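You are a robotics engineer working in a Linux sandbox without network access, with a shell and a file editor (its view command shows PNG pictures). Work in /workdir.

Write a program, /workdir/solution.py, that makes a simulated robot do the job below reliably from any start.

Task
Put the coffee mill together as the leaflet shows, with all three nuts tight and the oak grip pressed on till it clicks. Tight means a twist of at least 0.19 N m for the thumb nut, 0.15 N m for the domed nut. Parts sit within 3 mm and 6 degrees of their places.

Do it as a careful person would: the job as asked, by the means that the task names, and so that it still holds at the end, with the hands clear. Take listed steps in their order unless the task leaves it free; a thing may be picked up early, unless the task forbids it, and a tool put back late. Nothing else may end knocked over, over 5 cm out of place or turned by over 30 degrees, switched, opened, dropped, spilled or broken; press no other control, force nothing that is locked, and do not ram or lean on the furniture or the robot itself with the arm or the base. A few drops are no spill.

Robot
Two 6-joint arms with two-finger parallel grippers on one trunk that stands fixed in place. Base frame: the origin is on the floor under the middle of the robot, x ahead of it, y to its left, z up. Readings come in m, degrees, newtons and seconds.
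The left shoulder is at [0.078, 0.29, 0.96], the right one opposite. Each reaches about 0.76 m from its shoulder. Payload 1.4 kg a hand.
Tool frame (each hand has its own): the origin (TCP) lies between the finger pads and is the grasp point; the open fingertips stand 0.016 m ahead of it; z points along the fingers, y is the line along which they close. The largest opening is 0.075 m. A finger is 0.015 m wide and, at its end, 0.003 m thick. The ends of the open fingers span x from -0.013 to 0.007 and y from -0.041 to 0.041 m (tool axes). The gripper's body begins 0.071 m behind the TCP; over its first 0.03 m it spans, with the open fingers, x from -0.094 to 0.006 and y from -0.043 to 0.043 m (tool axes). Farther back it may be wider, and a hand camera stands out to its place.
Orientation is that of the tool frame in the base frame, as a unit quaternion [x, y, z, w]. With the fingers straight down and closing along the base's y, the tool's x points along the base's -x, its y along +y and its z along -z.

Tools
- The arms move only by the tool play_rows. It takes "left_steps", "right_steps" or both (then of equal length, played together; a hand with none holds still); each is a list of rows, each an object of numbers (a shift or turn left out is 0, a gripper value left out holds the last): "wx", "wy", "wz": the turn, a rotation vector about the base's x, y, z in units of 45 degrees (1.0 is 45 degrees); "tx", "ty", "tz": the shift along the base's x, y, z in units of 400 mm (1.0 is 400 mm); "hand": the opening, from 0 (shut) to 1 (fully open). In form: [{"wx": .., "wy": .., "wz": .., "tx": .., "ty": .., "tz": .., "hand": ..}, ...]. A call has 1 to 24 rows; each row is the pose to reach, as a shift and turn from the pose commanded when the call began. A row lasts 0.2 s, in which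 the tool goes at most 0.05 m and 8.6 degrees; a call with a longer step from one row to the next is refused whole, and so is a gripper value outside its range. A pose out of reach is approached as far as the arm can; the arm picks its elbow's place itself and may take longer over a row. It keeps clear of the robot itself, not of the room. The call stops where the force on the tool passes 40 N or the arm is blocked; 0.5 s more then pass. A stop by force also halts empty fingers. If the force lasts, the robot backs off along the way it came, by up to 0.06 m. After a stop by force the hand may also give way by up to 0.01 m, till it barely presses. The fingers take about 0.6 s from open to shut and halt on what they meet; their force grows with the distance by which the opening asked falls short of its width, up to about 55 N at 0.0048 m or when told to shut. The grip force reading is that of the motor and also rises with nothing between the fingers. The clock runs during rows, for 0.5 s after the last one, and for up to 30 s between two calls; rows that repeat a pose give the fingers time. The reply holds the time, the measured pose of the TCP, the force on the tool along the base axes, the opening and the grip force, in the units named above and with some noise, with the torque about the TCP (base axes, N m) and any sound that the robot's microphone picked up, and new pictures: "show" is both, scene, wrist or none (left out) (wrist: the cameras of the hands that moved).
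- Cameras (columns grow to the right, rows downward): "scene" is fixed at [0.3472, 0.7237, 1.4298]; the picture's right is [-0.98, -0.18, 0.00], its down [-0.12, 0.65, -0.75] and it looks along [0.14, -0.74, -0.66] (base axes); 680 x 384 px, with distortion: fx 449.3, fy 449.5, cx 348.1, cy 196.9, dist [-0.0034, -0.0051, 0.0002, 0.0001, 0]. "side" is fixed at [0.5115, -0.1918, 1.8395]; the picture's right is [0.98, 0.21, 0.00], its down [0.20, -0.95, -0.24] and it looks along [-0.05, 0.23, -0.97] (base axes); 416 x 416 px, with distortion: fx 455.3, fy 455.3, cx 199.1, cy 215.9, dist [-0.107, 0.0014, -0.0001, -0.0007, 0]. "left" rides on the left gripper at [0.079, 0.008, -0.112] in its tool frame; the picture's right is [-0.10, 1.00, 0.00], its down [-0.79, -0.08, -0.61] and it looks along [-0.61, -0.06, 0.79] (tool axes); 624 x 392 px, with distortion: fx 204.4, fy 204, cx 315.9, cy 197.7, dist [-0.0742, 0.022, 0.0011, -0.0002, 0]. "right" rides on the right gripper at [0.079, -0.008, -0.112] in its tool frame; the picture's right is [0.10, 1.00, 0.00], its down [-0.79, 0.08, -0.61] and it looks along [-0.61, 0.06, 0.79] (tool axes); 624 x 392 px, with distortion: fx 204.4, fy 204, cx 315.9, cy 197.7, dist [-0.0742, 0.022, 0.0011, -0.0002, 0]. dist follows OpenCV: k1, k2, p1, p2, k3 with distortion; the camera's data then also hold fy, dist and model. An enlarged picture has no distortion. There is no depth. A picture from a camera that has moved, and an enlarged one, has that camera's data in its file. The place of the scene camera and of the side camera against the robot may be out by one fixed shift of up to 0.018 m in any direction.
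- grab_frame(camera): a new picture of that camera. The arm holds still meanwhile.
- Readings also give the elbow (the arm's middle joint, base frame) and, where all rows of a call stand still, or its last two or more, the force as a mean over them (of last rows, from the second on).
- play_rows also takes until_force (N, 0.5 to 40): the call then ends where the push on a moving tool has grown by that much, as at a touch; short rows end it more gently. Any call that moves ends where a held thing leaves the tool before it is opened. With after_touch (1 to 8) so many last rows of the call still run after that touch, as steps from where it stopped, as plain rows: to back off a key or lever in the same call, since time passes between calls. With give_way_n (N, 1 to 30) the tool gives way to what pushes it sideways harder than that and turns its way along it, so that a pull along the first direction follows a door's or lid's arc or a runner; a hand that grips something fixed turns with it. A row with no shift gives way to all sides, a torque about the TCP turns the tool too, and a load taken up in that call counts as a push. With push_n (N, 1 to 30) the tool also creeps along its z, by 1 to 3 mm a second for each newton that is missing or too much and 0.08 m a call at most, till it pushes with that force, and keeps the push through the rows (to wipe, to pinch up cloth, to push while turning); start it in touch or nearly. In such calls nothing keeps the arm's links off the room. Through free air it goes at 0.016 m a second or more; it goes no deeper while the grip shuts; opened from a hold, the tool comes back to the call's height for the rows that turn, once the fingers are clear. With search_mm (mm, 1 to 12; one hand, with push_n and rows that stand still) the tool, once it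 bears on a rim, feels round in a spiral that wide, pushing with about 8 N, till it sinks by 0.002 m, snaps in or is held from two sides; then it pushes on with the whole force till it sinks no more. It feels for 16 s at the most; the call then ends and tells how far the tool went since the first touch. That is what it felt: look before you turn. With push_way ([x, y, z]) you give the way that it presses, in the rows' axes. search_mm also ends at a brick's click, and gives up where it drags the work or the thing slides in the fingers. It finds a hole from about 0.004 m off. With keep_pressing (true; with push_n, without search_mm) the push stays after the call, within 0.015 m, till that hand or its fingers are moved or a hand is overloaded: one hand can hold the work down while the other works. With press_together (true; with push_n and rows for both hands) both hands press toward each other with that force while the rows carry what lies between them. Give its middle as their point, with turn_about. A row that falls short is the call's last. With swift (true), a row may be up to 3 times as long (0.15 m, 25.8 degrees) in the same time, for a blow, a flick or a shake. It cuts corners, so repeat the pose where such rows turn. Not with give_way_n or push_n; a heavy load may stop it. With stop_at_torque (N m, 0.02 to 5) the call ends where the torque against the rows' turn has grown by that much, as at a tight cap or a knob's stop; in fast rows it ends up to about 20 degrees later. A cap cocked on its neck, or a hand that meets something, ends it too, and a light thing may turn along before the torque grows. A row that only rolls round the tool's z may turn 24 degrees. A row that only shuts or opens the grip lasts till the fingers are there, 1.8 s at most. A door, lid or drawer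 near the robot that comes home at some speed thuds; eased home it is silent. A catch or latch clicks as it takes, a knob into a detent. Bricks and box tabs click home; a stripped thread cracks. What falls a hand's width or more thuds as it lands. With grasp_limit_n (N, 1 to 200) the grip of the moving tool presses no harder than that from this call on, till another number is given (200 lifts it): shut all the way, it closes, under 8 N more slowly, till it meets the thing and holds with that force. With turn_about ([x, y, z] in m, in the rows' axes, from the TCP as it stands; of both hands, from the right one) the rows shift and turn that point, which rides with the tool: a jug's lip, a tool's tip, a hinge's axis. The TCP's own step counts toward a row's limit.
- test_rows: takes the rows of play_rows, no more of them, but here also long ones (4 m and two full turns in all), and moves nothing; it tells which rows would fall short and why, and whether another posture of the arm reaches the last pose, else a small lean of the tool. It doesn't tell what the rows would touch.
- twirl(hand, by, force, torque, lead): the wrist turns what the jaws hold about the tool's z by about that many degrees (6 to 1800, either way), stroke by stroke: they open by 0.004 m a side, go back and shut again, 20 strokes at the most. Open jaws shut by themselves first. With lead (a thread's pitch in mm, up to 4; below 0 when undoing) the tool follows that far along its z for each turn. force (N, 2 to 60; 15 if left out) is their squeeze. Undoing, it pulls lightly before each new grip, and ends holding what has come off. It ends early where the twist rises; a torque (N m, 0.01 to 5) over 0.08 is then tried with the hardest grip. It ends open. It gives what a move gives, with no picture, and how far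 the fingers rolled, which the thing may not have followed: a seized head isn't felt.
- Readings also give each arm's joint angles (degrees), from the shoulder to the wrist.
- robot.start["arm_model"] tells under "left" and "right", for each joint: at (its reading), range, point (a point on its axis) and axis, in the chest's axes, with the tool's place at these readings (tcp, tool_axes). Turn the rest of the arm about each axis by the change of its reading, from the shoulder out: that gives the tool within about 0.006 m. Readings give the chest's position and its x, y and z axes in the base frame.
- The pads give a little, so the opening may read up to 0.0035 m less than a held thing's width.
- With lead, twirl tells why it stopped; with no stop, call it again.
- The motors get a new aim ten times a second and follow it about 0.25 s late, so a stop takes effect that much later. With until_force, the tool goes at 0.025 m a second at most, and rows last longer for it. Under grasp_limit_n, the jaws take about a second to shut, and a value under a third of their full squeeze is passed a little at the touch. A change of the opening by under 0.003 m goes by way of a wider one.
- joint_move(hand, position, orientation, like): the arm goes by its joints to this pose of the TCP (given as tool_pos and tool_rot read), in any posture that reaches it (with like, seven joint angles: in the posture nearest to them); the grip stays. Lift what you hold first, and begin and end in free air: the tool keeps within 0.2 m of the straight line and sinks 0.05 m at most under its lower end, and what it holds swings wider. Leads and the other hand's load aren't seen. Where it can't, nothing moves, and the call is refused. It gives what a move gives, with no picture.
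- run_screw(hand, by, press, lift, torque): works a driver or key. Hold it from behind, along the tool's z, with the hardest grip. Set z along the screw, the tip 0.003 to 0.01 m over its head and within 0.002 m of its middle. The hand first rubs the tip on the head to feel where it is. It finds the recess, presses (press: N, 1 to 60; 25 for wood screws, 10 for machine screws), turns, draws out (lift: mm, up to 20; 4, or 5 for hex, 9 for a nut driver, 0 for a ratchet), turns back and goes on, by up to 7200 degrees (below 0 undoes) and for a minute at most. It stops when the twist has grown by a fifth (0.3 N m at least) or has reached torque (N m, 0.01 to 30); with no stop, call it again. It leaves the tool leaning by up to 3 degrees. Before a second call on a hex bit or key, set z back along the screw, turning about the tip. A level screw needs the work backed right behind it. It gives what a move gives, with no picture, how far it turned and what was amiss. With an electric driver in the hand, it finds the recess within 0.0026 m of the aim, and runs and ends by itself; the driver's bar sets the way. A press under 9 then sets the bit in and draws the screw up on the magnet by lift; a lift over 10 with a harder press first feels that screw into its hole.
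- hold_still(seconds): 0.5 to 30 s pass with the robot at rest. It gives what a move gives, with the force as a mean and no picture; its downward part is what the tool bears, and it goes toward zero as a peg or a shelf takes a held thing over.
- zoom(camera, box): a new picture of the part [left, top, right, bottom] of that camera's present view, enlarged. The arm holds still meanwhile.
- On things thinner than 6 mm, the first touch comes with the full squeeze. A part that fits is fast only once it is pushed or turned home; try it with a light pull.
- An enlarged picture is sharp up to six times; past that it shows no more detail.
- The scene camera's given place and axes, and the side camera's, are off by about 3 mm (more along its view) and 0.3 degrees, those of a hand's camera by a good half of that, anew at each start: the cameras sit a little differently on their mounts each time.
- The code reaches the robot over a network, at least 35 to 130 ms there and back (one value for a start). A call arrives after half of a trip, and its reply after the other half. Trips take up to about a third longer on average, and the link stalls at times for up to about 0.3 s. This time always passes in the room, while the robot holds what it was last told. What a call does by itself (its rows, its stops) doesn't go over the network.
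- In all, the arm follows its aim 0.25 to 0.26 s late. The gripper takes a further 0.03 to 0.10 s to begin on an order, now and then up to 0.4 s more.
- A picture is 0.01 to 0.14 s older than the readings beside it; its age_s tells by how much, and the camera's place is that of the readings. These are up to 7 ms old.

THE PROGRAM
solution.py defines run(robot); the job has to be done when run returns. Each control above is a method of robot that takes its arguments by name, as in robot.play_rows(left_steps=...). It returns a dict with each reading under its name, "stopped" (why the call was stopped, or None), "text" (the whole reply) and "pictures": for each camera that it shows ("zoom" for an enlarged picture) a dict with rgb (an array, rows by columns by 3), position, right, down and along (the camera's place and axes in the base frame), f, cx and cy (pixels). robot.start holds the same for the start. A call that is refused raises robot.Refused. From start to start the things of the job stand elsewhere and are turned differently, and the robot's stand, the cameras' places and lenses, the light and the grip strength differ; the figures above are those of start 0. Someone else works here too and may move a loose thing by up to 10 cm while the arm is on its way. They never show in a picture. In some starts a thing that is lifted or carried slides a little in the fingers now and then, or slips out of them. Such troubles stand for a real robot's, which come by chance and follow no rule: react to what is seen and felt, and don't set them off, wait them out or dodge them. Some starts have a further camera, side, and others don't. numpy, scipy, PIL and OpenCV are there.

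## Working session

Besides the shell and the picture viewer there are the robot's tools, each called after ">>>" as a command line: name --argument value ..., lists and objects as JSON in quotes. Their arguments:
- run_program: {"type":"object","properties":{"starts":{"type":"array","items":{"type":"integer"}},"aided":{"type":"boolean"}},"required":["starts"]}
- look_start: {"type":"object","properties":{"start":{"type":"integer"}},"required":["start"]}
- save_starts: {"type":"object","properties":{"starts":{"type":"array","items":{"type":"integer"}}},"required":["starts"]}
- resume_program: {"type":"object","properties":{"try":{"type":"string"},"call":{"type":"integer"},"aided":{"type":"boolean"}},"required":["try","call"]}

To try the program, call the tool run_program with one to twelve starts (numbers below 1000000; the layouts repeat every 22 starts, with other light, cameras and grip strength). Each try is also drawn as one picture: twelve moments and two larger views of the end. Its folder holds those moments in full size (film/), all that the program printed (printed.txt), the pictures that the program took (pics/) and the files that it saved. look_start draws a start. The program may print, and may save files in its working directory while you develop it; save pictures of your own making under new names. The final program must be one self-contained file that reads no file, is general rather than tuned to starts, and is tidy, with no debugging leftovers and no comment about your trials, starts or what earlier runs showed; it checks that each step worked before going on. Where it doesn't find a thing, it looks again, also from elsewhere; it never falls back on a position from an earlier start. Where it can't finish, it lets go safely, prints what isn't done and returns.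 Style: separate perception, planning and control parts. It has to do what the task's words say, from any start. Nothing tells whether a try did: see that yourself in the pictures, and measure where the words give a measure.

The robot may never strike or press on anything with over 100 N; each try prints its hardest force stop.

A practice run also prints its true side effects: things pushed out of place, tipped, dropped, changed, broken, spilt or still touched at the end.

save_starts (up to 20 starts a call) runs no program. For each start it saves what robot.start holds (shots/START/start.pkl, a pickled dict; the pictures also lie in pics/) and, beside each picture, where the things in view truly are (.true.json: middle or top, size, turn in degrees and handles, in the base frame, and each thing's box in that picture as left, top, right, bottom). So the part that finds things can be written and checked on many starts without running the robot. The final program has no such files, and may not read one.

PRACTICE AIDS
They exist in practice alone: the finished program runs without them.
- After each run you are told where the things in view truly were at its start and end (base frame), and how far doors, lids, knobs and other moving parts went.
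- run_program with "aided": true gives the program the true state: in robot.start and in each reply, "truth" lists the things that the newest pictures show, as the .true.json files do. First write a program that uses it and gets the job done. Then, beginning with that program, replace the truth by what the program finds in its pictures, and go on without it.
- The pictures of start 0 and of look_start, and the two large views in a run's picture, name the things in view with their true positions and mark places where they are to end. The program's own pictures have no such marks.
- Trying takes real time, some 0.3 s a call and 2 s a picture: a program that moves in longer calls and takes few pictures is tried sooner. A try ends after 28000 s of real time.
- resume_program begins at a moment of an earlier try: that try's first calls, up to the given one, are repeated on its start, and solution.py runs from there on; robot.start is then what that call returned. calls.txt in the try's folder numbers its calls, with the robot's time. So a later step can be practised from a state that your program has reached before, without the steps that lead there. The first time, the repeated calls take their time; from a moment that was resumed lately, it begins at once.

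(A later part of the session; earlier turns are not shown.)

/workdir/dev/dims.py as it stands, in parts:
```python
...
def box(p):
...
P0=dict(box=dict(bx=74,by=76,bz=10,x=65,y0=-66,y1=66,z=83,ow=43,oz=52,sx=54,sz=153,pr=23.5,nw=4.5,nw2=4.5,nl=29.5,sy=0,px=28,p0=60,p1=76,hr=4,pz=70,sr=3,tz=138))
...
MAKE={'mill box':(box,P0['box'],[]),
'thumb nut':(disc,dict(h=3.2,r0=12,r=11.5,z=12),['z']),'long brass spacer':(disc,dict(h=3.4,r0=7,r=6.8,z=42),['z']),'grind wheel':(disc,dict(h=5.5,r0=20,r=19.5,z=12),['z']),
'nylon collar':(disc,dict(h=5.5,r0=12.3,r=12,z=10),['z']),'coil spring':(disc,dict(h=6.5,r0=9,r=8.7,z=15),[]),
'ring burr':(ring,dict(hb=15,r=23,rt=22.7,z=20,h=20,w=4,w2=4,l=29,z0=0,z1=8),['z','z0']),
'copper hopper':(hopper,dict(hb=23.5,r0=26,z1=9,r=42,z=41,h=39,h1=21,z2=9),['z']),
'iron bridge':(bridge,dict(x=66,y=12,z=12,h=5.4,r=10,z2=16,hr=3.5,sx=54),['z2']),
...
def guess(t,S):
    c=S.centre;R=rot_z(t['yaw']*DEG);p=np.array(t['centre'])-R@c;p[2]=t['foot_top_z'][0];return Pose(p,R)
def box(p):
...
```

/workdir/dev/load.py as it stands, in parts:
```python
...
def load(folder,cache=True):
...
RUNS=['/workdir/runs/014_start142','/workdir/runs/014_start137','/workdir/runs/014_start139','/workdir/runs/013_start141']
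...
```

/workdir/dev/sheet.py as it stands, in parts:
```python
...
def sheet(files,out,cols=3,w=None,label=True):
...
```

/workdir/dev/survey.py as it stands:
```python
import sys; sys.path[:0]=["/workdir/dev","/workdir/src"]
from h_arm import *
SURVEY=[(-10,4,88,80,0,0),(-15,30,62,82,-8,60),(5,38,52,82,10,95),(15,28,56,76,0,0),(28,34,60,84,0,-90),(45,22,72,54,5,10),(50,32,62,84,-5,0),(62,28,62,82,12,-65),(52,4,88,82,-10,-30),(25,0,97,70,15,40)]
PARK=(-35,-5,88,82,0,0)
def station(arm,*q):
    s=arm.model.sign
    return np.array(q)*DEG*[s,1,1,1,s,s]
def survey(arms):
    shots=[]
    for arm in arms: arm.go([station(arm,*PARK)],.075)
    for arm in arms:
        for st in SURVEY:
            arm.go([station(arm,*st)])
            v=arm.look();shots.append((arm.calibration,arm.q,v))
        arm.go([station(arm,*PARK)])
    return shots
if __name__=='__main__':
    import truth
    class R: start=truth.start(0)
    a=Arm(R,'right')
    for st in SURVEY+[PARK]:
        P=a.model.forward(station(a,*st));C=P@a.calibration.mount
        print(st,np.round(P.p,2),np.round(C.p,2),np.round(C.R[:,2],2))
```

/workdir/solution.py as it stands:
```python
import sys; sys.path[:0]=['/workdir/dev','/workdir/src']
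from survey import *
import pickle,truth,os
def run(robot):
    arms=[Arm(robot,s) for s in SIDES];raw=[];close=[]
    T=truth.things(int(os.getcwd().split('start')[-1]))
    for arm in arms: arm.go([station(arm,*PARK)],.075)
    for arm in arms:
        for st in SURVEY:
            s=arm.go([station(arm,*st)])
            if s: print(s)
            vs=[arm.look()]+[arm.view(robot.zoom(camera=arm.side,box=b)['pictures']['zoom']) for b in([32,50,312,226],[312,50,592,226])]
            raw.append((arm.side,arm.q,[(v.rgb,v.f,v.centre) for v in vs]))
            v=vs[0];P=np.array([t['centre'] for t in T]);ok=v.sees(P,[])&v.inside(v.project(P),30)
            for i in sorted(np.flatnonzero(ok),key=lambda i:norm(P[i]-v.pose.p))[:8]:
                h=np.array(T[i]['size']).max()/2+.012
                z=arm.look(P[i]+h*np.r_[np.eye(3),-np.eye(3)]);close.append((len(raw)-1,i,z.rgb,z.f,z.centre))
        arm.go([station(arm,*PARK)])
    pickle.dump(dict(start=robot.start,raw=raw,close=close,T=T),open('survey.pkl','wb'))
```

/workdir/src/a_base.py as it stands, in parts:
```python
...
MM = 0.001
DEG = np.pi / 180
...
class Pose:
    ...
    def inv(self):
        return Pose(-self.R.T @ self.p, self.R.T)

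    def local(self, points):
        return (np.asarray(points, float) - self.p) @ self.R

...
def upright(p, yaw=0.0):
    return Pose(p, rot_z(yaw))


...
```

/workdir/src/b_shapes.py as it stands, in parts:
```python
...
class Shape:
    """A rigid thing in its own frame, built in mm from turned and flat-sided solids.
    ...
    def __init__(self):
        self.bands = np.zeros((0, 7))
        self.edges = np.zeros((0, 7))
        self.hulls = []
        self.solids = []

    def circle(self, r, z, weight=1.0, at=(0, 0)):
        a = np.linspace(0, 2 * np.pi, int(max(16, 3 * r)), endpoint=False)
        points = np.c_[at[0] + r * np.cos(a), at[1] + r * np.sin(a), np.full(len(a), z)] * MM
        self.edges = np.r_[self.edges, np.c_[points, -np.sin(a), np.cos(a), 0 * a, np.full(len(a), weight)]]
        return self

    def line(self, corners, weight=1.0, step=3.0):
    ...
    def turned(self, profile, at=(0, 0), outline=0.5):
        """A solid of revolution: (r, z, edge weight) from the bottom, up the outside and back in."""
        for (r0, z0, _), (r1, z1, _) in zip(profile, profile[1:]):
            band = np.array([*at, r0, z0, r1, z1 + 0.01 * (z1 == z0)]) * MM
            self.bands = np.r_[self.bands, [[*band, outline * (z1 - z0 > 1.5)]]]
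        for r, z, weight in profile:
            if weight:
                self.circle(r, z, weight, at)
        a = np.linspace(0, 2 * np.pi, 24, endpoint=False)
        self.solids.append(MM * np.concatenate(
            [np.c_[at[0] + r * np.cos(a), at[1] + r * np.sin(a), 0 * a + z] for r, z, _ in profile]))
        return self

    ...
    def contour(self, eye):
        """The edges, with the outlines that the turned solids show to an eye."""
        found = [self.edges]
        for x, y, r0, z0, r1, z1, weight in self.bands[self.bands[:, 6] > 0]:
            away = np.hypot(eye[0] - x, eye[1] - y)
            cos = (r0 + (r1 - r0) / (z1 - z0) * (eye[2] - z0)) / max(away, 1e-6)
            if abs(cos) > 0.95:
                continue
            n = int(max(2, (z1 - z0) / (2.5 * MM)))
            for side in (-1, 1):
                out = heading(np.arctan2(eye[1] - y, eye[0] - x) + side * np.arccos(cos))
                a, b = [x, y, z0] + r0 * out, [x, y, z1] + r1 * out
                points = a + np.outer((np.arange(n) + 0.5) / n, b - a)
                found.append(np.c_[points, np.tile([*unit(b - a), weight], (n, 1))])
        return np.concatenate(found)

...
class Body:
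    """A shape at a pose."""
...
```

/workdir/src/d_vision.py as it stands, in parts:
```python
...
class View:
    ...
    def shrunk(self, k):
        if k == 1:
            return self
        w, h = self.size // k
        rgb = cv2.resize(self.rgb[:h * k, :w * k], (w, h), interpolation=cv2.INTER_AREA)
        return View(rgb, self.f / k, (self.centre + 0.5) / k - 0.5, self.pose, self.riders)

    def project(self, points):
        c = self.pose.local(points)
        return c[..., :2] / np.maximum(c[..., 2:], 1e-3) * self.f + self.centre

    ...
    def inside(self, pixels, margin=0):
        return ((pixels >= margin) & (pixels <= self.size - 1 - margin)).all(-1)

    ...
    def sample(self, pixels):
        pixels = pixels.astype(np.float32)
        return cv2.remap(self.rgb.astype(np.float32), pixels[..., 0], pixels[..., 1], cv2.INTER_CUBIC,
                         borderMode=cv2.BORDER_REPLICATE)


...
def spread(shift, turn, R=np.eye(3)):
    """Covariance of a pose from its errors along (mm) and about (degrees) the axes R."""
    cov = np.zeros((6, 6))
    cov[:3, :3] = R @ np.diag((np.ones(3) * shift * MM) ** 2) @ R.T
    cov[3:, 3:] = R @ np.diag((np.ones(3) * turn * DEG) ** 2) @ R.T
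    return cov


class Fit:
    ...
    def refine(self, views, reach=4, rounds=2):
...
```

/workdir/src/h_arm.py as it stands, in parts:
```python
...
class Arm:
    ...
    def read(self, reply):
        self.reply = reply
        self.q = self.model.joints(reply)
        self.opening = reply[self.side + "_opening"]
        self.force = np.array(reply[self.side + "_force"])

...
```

View /workdir/dev/v.png

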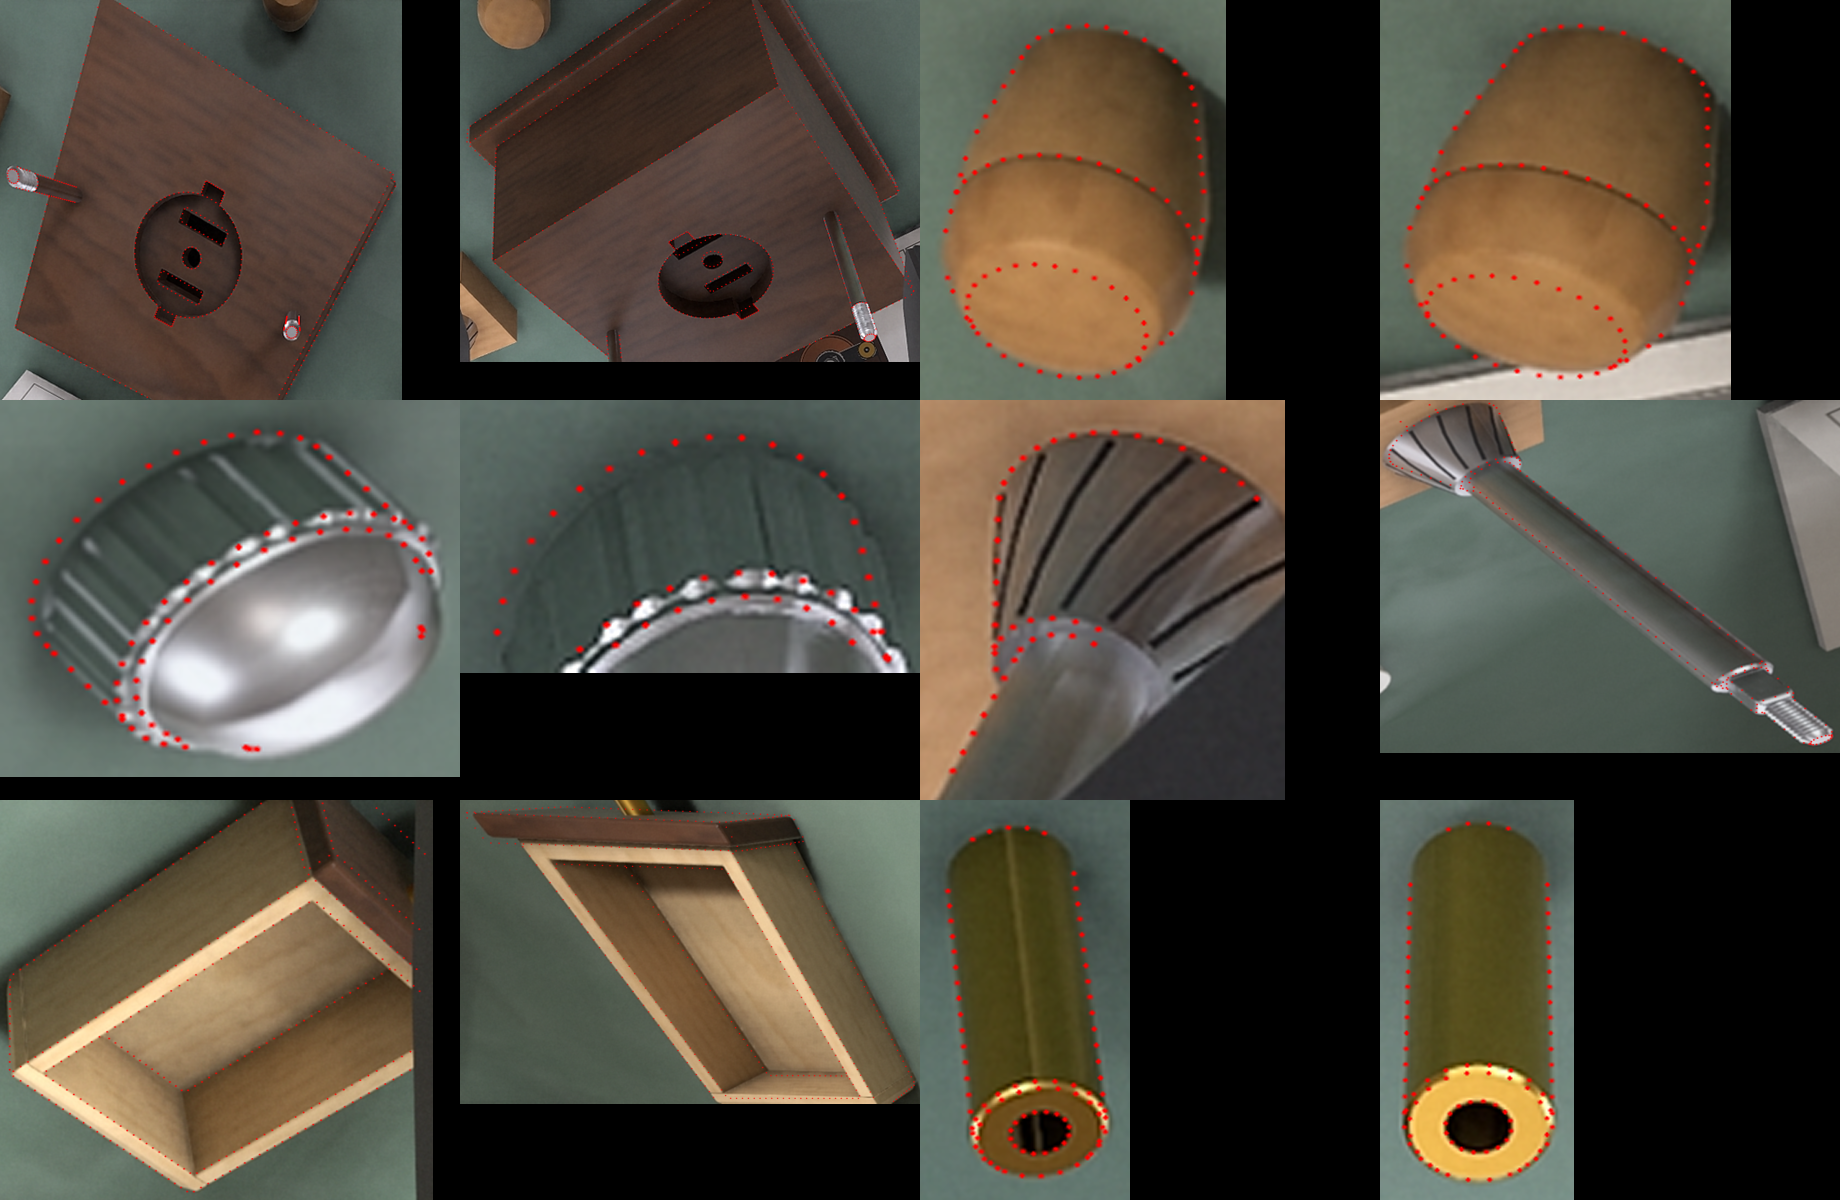

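```bash
cd /workdir; python3 - <<'EOF'
p='/workdir/src/b_shapes.py';s=open(p).read()
s=s.replace('''        self.edges = np.zeros((0, 7))
        self.hulls''','''        self.edges = np.zeros((0, 7))
        self.brows = np.zeros((0, 13))
        self.hulls''')
s=s.replace('''    def circle(self, r, z, weight=1.0, at=(0, 0)):
        a = np.linspace(0, 2 * np.pi, int(max(16, 3 * r)), endpoint=False)
        points = np.c_[at[0] + r * np.cos(a), at[1] + r * np.sin(a), np.full(len(a), z)] * MM
        self.edges = np.r_[self.edges, np.c_[points, -np.sin(a), np.cos(a), 0 * a, np.full(len(a), weight)]]
        return self
''','''    def circle(self, r, z, weight=1.0, at=(0, 0), slopes=()):
        """An edge; with the slopes (dr, dz) on both its sides, one that shows only as an outline."""
        a = np.linspace(0, 2 * np.pi, int(max(16, 3 * r)), endpoint=False)
        points = np.c_[at[0] + r * np.cos(a), at[1] + r * np.sin(a), np.full(len(a), z)] * MM
        edge = np.c_[points, -np.sin(a), np.cos(a), 0 * a, np.full(len(a), weight)]
        if slopes:
            normals = [np.c_[dz * np.cos(a), dz * np.sin(a), 0 * a - dr] for dr, dz in slopes]
            self.brows = np.r_[self.brows, np.hstack([edge, *normals])]
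        else:
            self.edges = np.r_[self.edges, edge]
        return self
''')
s=s.replace('''        for r, z, weight in profile:
            if weight:
                self.circle(r, z, weight, at)
''','''        for i, (r, z, weight) in enumerate(profile):
            if weight:
                self.circle(r, z, weight, at)
            elif 0 < i < len(profile) - 1 and profile[i - 1][1] < z < profile[i + 1][1] and r > 4:
                self.circle(r, z, outline, at, list(np.diff(np.array(profile[i - 1:i + 2])[:, :2], axis=0)))
''')
s=s.replace('''        found = [self.edges]
''','''        sight = eye - self.brows[:, :3]
        grazed = (sight * self.brows[:, 7:10]).sum(1) * (sight * self.brows[:, 10:]).sum(1) < 0
        found = [self.edges, self.brows[grazed, :7]]
''')
open(p,'w').write(s)
EOF
cd dev; cat >> dims.py <<'EOF'
def grip(p): return Shape().turned([(0,0,0),(p['r0'],0,.7),(p['r1'],8,0),(p['r2'],16,0),(p['r'],p['z1'],1),(p['r3'],29,0),(p['r4'],p['z4'],0),(p['r5'],p['z'],0),(0,p['z']+.3,0)],outline=1)
MAKE['oak grip']=(grip,dict(r0=9.5,r1=11.3,r2=12.9,r=13.2,z1=24,r3=13.1,r4=11.8,z4=33.5,r5=9.8,z=35.5),[])
def dome(p): return Shape().turned([(0,0,0),(p['r'],p['z0'],.3),(p['r'],p['z']-1,.5),(p['r1'],p['z'],.7),(p['r2'],p['z']+3,0),(p['r3'],p['z']+5.5,0),(p['r4'],p['z']+7.5,0),(4.1,p['z2'],0),(0,p['z2']+.5,0)],outline=1)
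MAKE['domed nut']=(dome,dict(r=12,z0=.5,z=14,r1=10.5,r2=10,r3=8.5,r4=6,z2=22.3),['z'])
EOF
cat > m4.py <<'EOF'
from load import *
from pfit import pfit
import dims
ims=[]
for f in RUNS:
    D=load(f);t=[t for t in D['T'] if t['name']=='mill box'][0];S=dims.box(dims.P0['box']);g=dims.guess(t,S);vs=D['views']
    F=Fit([Body(S,g)],spread(15,2)).refine([v.shrunk(3) for v in vs],5,3).refine([v.shrunk(2) for v in vs]).refine(vs);G=F.pose@g.inv()
    t=[t for t in D['T'] if t['name']=='burr spindle'][0]
    T=G@upright([*t['centre'][:2],.76],t['yaw']*DEG)
    u,w=np.meshgrid(np.arange(-120,120,.5),np.arange(-60,60,.5));P=T(np.dstack([u,w,0*u])*MM)
    st=[]
    for v in D['zooms']:
        px=v.project(P);ok=v.inside(px)&(v.pose.local(P)[...,2]>0);im=v.sample(px);im[~ok]=np.nan;st.append(im)
    m=np.nan_to_num(np.nanmedian(st,0)).clip(0,255).astype(np.uint8)
    for k in range(0,480,40): m[:6,k]=255
    for k in range(0,240,40): m[k,:6]=255
    ims.append(m)
sheet(ims,'/workdir/dev/v2.png',2,800)
EOF
python3 m4.py 2>/dev/null; python3 m3.py 'oak grip' 'domed nut' | grep -v gauge
```

```text
oak grip 18
Q [0.84 0.86 0.87 0.83 0.85 0.83 0.82 0.82 0.86 0.86 0.8  0.82 0.82 0.81]
r0=10.22(0.04) r1=11.83(0.03) r2=13.27(0.02) r=13.22(0.02) z1=23.27(0.07) r3=13.26(0.02) r4=12.60(0.76) z4=30.41(1.55) r5=10.61(0.07) z=34.28(0.09)
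domed nut 13
Q [0.81 0.81 0.79 0.8  0.75 0.77 0.74 0.73 0.71 0.68 0.66 0.65 0.71]
r=11.99(0.02) z0=0.49(0.11) r1=10.48(0.03) r2=10.09(0.03) r3=8.39(0.06) r4=5.23(0.48) z2=22.37(0.15)
```

View /workdir/dev/v2.png

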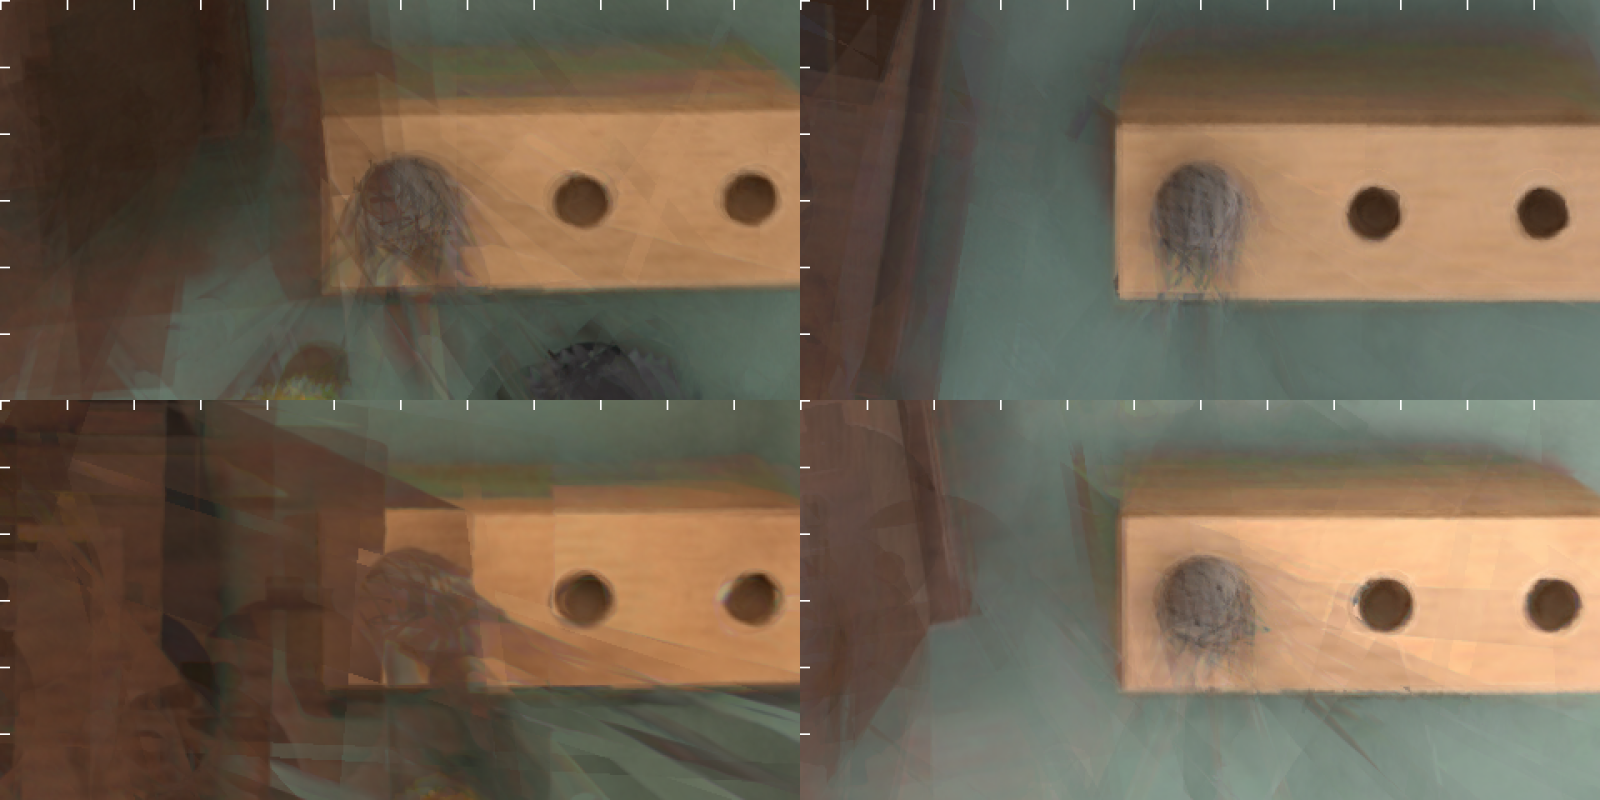

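```bash
cd /workdir; ls; ls src dev runs | head -100; wc -l src/*.py dev/*.py solution.py
```

```text
dev
pics
runs
shots
solution.py
src
start0
dev:
__pycache__
abs.py
c1.py
cal1.py
cal2.py
cal3.py
cal4.py
dims.py
draw.py
ex.py
exb.py
fing.py
fr.py
k0.py
lay.py
lay0.png
lay1.png
leaf.py
leaf_scene.png
leaf_side.png
load.py
m1.py
m2.py
m3.py
m4.py
pfit.py
sfm.py
sheet.py
survey.py
truth.py
v.png
v2.png

runs:
001_start0
003_start0
005_start0
006_start0
006_start110
006_start22
006_start44
006_start66
006_start88
007_start0
008_start21
008_start4
008_start5
009_start4
010_start4
011_start0
012_start132
012_start133
012_start134
012_start135
012_start136
012_start137
012_start138
012_start139
012_start140
012_start141
012_start142
013_start141
014_start137
014_start139
014_start142

src:
__pycache__
a_base.py
b_shapes.py
c_parts.py
d_vision.py
e_calib.py
h_arm.py
  183 src/a_base.py
  172 src/b_shapes.py
    1 src/c_parts.py
  206 src/d_vision.py
  167 src/e_calib.py
   83 src/h_arm.py
   17 dev/abs.py
   19 dev/c1.py
    8 dev/cal1.py
   21 dev/cal2.py
   22 dev/cal3.py
   14 dev/cal4.py
   97 dev/dims.py
   19 dev/draw.py
   45 dev/ex.py
   22 dev/exb.py
   22 dev/fing.py
   18 dev/fr.py
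   22 dev/k0.py
   18 dev/lay.py
   26 dev/leaf.py
   28 dev/load.py
   14 dev/m1.py
   15 dev/m2.py
   25 dev/m3.py
   18 dev/m4.py
   30 dev/pfit.py
   73 dev/sfm.py
   15 dev/sheet.py
   23 dev/survey.py
    8 dev/truth.py
   19 solution.py
 1470 total
```

```bash
cd /workdir; cat src/a_base.py src/b_shapes.py
```

```text
from functools import cached_property
from itertools import combinations

import cv2
import numpy as np
from scipy import ndimage, sparse
from scipy.linalg import block_diag
from scipy.spatial import ConvexHull
from scipy.spatial.transform import Rotation

cv2.setNumThreads(1)

MM = 0.001
DEG = np.pi / 180
UP = np.array([0.0, 0.0, 1.0])
SIDES = ("left", "right")


class Trouble(Exception):
    """A step did not work out."""


# ======================================================================================
# Geometry
# ======================================================================================

def rot_x(a):
    c, s = np.cos(a), np.sin(a)
    return np.array([[1, 0, 0], [0, c, -s], [0, s, c]])


def rot_y(a):
    c, s = np.cos(a), np.sin(a)
    return np.array([[c, 0, s], [0, 1, 0], [-s, 0, c]])


def rot_z(a):
    c, s = np.cos(a), np.sin(a)
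    return np.array([[c, -s, 0], [s, c, 0], [0, 0, 1]])


def rot_exp(w):
    return cv2.Rodrigues(np.asarray(w, float))[0]


def rot_log(R):
    return Rotation.from_matrix(R).as_rotvec()


def wrap(a, period=2 * np.pi):
    return (a + period / 2) % period - period / 2


def unit(v):
    return v / np.maximum(np.linalg.norm(v, axis=-1, keepdims=True), 1e-12)


def norm(v):
    return float(np.linalg.norm(v))


def heading(a):
    return np.array([np.cos(a), np.sin(a), 0.0])


class Pose:
    """A rigid placement: rotation R and position p."""

    __slots__ = ("R", "p")

    def __init__(self, p=(0, 0, 0), R=None):
        self.p = np.array(p, float)
        self.R = np.eye(3) if R is None else R

    def __matmul__(self, other):
        return Pose(self.R @ other.p + self.p, self.R @ other.R)

    def __call__(self, points):
        return np.asarray(points, float) @ self.R.T + self.p

    def inv(self):
        return Pose(-self.R.T @ self.p, self.R.T)

    def local(self, points):
        return (np.asarray(points, float) - self.p) @ self.R

    def moved(self, shift):
        return Pose(self.p + shift, self.R)

    def nudged(self, step):
        """Shifted by step[:3] and turned about its own origin by step[3:]."""
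        return Pose(self.p + step[:3], rot_exp(step[3:]) @ self.R)

    def step_to(self, other):
        return np.r_[other.p - self.p, rot_log(other.R @ self.R.T)]

    @property
    def yaw(self):
        return float(np.arctan2(self.R[1, 0] - self.R[0, 1], self.R[0, 0] + self.R[1, 1]))

    @property
    def tilt(self):
        return float(np.arccos(np.clip(self.R[2, 2], -1, 1)))


def upright(p, yaw=0.0):
    return Pose(p, rot_z(yaw))


def tool_turn(azimuth, lean=0.0):
    """Fingers down, their tips leaning towards the azimuth, closing level and across it."""
    return rot_z(azimuth) @ rot_y(np.pi - lean)


class Kinematics:
    """One arm. Joints: azimuth, shoulder, elbow, wrist pitch, wrist swing, roll (radians)."""

    SHOULDER, UPPER, WRIST = 0.02, 0.264, 0.074
    FORE = np.array([-0.06, 0.0, 0.245])
    TOOL = np.array([0.044, 0.0, 0.1662])

    def __init__(self, side, start):
        model = start["arm_model"][side]
        self.side = side
        self.sign = -1.0 if side == "left" else 1.0
        self.base = np.array([*model["point"][0][:2], round(start["chest position"][2], 3)])
        ends = np.array([self.from_reading(q) for q in np.array(model["range"]).T])
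        self.low, self.high = ends.min(0), ends.max(0)

    def from_reading(self, q):
        s = self.sign
        return np.array([s * q[0], q[1], q[3], q[4], s * (q[5] - 90), s * q[6]]) * DEG

    def chain(self, q):
        """The tool's pose, and a point on each joint's axis with its direction."""
        turn = rot_z(q[0])
        shoulder = self.base + turn[:, 0] * self.SHOULDER
        elbow = shoulder + turn @ rot_y(q[1])[:, 2] * self.UPPER
        pitch = elbow + turn @ rot_y(q[1] + q[2]) @ self.FORE
        link = turn @ rot_y(q[1] + q[2] + q[3])
        wrist = pitch + link[:, 2] * self.WRIST
        R = link @ rot_x(q[4]) @ rot_z(q[5])
        points = np.array([self.base, shoulder, elbow, pitch, wrist, wrist])
        axes = np.array([UP, turn[:, 1], turn[:, 1], turn[:, 1], link[:, 0], R[:, 2]])
        return Pose(wrist + R @ self.TOOL, R), points, axes

    def forward(self, q):
        return self.chain(q)[0]

    def jacobian(self, q):
        pose, points, axes = self.chain(q)
        return np.hstack([np.cross(axes, pose.p - points), axes]).T

    def inverse(self, pose):
        """Joint angles with the elbow up, or None where the arm is too short."""
        wrist = pose.p - pose.R @ self.TOOL - self.base
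        azimuth = np.arctan2(wrist[1], wrist[0])
        M = rot_z(-azimuth) @ pose.R
        swing = -np.arcsin(np.clip(M[1, 2], -1, 1))
        pitch = np.arctan2(M[0, 2], M[2, 2]) % (2 * np.pi)
        roll = np.arctan2(M[1, 0], M[1, 1])
        out = np.hypot(wrist[0], wrist[1]) - self.SHOULDER - self.WRIST * np.sin(pitch)
        up = wrist[2] - self.WRIST * np.cos(pitch)
        fore = np.hypot(self.FORE[0], self.FORE[2])
        cos = (out ** 2 + up ** 2 - self.UPPER ** 2 - fore ** 2) / (2 * self.UPPER * fore)
        if abs(cos) > 1:
            return None
        bend = np.arccos(cos)
        shoulder = np.arctan2(out, up) - np.arctan2(fore * np.sin(bend), self.UPPER + fore * cos)
        elbow = bend - np.arctan2(self.FORE[0], self.FORE[2])
        return np.array([azimuth, shoulder, elbow, pitch - shoulder - elbow, swing, roll])

    def joints(self, reply):
        """Joint angles, refined by the finer readings of the tool and the elbow."""
        q = self.from_reading(reply[self.side + "_joint angles"])
        tool = Pose(reply[self.side + "_tool_pos"], Rotation.from_quat(reply[self.side + "_tool_rot"]).as_matrix())
        pose, points, axes = self.chain(q)
        J = self.jacobian(q)
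        elbow = np.cross(axes, points[2] - points).T * [1, 1, 0, 0, 0, 0]
        A = np.vstack([J[:3] / 1e-4, J[3:] / 1e-3, elbow / 1.5e-4, np.eye(6) / 6e-4])
        gap = pose.step_to(tool)
        b = np.r_[gap[:3] / 1e-4, gap[3:] / 1e-3, (reply[self.side + "_elbow"] - points[2]) / 1.5e-4, np.zeros(6)]
        return q + np.linalg.lstsq(A, b, rcond=None)[0]
from a_base import *


# ======================================================================================
# Shapes
# ======================================================================================

class Shape:
    """A rigid thing in its own frame, built in mm from turned and flat-sided solids.

    Its edges carry a weight that tells how surely they show in a picture."""

    def __init__(self):
        self.bands = np.zeros((0, 7))
        self.edges = np.zeros((0, 7))
        self.brows = np.zeros((0, 13))
        self.hulls = []
        self.solids = []

    def circle(self, r, z, weight=1.0, at=(0, 0), slopes=()):
        """An edge; with the slopes (dr, dz) on both its sides, one that shows only as an outline."""
        a = np.linspace(0, 2 * np.pi, int(max(16, 3 * r)), endpoint=False)
        points = np.c_[at[0] + r * np.cos(a), at[1] + r * np.sin(a), np.full(len(a), z)] * MM
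        edge = np.c_[points, -np.sin(a), np.cos(a), 0 * a, np.full(len(a), weight)]
        if slopes:
            normals = [np.c_[dz * np.cos(a), dz * np.sin(a), 0 * a - dr] for dr, dz in slopes]
            self.brows = np.r_[self.brows, np.hstack([edge, *normals])]
        else:
            self.edges = np.r_[self.edges, edge]
        return self

    def line(self, corners, weight=1.0, step=3.0):
        corners = np.array(corners, float)
        for a, b in zip(corners, corners[1:]):
            n = int(max(3, norm(b - a) / step))
            points = (a + np.outer((np.arange(n) + 0.5) / n, b - a)) * MM
            self.edges = np.r_[self.edges, np.c_[points, np.tile([*unit(b - a), weight], (n, 1))]]
        return self

    def frame(self, x, y, z, weight=1.0, step=3.0):
        return self.line([(x[i], y[j], z) for i, j in ((0, 0), (1, 0), (1, 1), (0, 1), (0, 0))], weight, step)

    def turned(self, profile, at=(0, 0), outline=0.5):
        """A solid of revolution: (r, z, edge weight) from the bottom, up the outside and back in."""
        for (r0, z0, _), (r1, z1, _) in zip(profile, profile[1:]):
            band = np.array([*at, r0, z0, r1, z1 + 0.01 * (z1 == z0)]) * MM
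            self.bands = np.r_[self.bands, [[*band, outline * (z1 - z0 > 1.5)]]]
        for i, (r, z, weight) in enumerate(profile):
            if weight:
                self.circle(r, z, weight, at)
            elif 0 < i < len(profile) - 1 and profile[i - 1][1] < z < profile[i + 1][1] and r > 4:
                self.circle(r, z, outline, at, list(np.diff(np.array(profile[i - 1:i + 2])[:, :2], axis=0)))
        a = np.linspace(0, 2 * np.pi, 24, endpoint=False)
        self.solids.append(MM * np.concatenate(
            [np.c_[at[0] + r * np.cos(a), at[1] + r * np.sin(a), 0 * a + z] for r, z, _ in profile]))
        return self

    def hull(self, corners):
        corners = np.array(corners, float) * MM
        self.hulls.append(np.unique(np.round(ConvexHull(corners).equations, 7), axis=0))
        self.solids.append(corners)
        return self

    def block(self, x, y, z, top=0.0, sides=0.0, bottom=0.0):
        self.hull([(a, b, c) for a in x for b in y for c in z])
        for height, weight in ((z[1], top), (z[0], bottom)):
            if weight:
                self.frame(x, y, height, weight)
        if sides:
            for a in x:
                for b in y:
                    self.line([(a, b, z[0]), (a, b, z[1])], sides)
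        return self

    @cached_property
    def corners(self):
        return np.concatenate(self.solids)

    @cached_property
    def centre(self):
        return (self.corners.min(0) + self.corners.max(0)) / 2

    @cached_property
    def radius(self):
        return float(np.linalg.norm(self.corners - self.centre, axis=1).max())

    @cached_property
    def skin(self):
        """Points over the surface of the solids, a few millimetres apart."""
        points = []
        for solid in self.solids:
            for a, b, c in solid[ConvexHull(solid).simplices]:
                n = int(max(norm(b - a), norm(c - a), norm(c - b)) / (3 * MM)) + 1
                i, j = np.triu_indices(n + 1)
                points.append(a + np.outer(i / n, b - a) + np.outer((n - j) / n, c - a))
        points = np.concatenate(points)
        kept = np.unique(np.floor(points / (5 * MM)).astype(int), axis=0, return_index=True)[1]
        return np.concatenate([points[kept]] + [s[ConvexHull(s).vertices] for s in self.solids if len(s) < 20])

    def contour(self, eye):
        """The edges, with the outlines that the turned solids show to an eye."""
        sight = eye - self.brows[:, :3]
        grazed = (sight * self.brows[:, 7:10]).sum(1) * (sight * self.brows[:, 10:]).sum(1) < 0
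        found = [self.edges, self.brows[grazed, :7]]
        for x, y, r0, z0, r1, z1, weight in self.bands[self.bands[:, 6] > 0]:
            away = np.hypot(eye[0] - x, eye[1] - y)
            cos = (r0 + (r1 - r0) / (z1 - z0) * (eye[2] - z0)) / max(away, 1e-6)
            if abs(cos) > 0.95:
                continue
            n = int(max(2, (z1 - z0) / (2.5 * MM)))
            for side in (-1, 1):
                out = heading(np.arctan2(eye[1] - y, eye[0] - x) + side * np.arccos(cos))
                a, b = [x, y, z0] + r0 * out, [x, y, z1] + r1 * out
                points = a + np.outer((np.arange(n) + 0.5) / n, b - a)
                found.append(np.c_[points, np.tile([*unit(b - a), weight], (n, 1))])
        return np.concatenate(found)

    def hides(self, points, eye):
        """Which of the points lie behind this shape, seen from the eye."""
        rays = unit(eye - points)
        gap = self.centre - points
        along = np.maximum((gap * rays).sum(1), 0)
        near = np.flatnonzero(np.linalg.norm(gap - along[:, None] * rays, axis=1) < self.radius)
        hidden = np.zeros(len(points), bool)
        o, d = points[near], rays[near]
        far = np.linalg.norm(eye - o, axis=1)
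        for planes in self.hulls:
            rate = d @ planes[:, :3].T
            t = -(o @ planes[:, :3].T + planes[:, 3] + 0.1 * MM) / np.where(np.abs(rate) < 1e-9, 1e-9, rate)
            enter = np.where(rate < 0, t, 0).max(1)
            leave = np.where(rate >= 0, t, far[:, None]).min(1)
            hidden[near] |= (enter < leave) & (leave > 0.5 * MM)
        if len(self.bands):
            x, y, r0, z0, r1, z1, _ = self.bands.T
            slope = (r1 - r0) / (z1 - z0)
            ox, oy, r = o[:, :1] - x, o[:, 1:2] - y, r0 + slope * (o[:, 2:] - z0)
            rise = slope * d[:, 2:]
            A = (d[:, :2] ** 2).sum(1)[:, None] - rise ** 2 + 1e-12
            B = ox * d[:, :1] + oy * d[:, 1:2] - r * rise
            square = B ** 2 - A * (ox ** 2 + oy ** 2 - r ** 2)
            for sign in (-1, 1):
                t = (-B + sign * np.sqrt(np.maximum(square, 0))) / A
                s = (o[:, 2:] + t * d[:, 2:] - z0) / (z1 - z0)
                hidden[near] |= ((square > 0) & (s >= 0) & (s <= 1) & (t > 0.7 * MM) & (t < far[:, None])).any(1)
        return hidden


class Body:
    """A shape at a pose."""

    def __init__(self, shape, pose):
        self.shape, self.pose = shape, pose

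    @property
    def centre(self):
        return self.pose(self.shape.centre)


def finger(sign):
    corners = [(-7, 0, 17), (5.5, 0, 17), (-7, 3, 17), (5.5, 3, 17), (7.5, 0, 0), (7.5, 0, -70), (7.5, 25, -70),
               (7.5, 25, -45), (-94, 0, -62), (-94, 0, -70), (-94, 20, -70)]
    return Shape().hull(np.array(corners) * [1, sign, 1])


FINGERS = {sign: finger(sign) for sign in (-1, 1)}
PALM = (Shape().block((-95, 8), (-46, 46), (-90, -66)).block((-95, -70), (-20, 20), (-120, -90))
        .turned([(0, -200, 0), (30, -200, 0), (30, -90, 0), (0, -90, 0)], at=(-44, 0)))
CAMERA = Shape().block((68, 104), (-22, 22), (-140, -104)).block((-16, 68), (-12, 12), (-140, -118))


def gripper(tool, opening):
    return [Body(PALM, tool)] + [Body(shape, tool @ Pose([0, sign * opening / 2, 0])) for sign, shape in FINGERS.items()]
```

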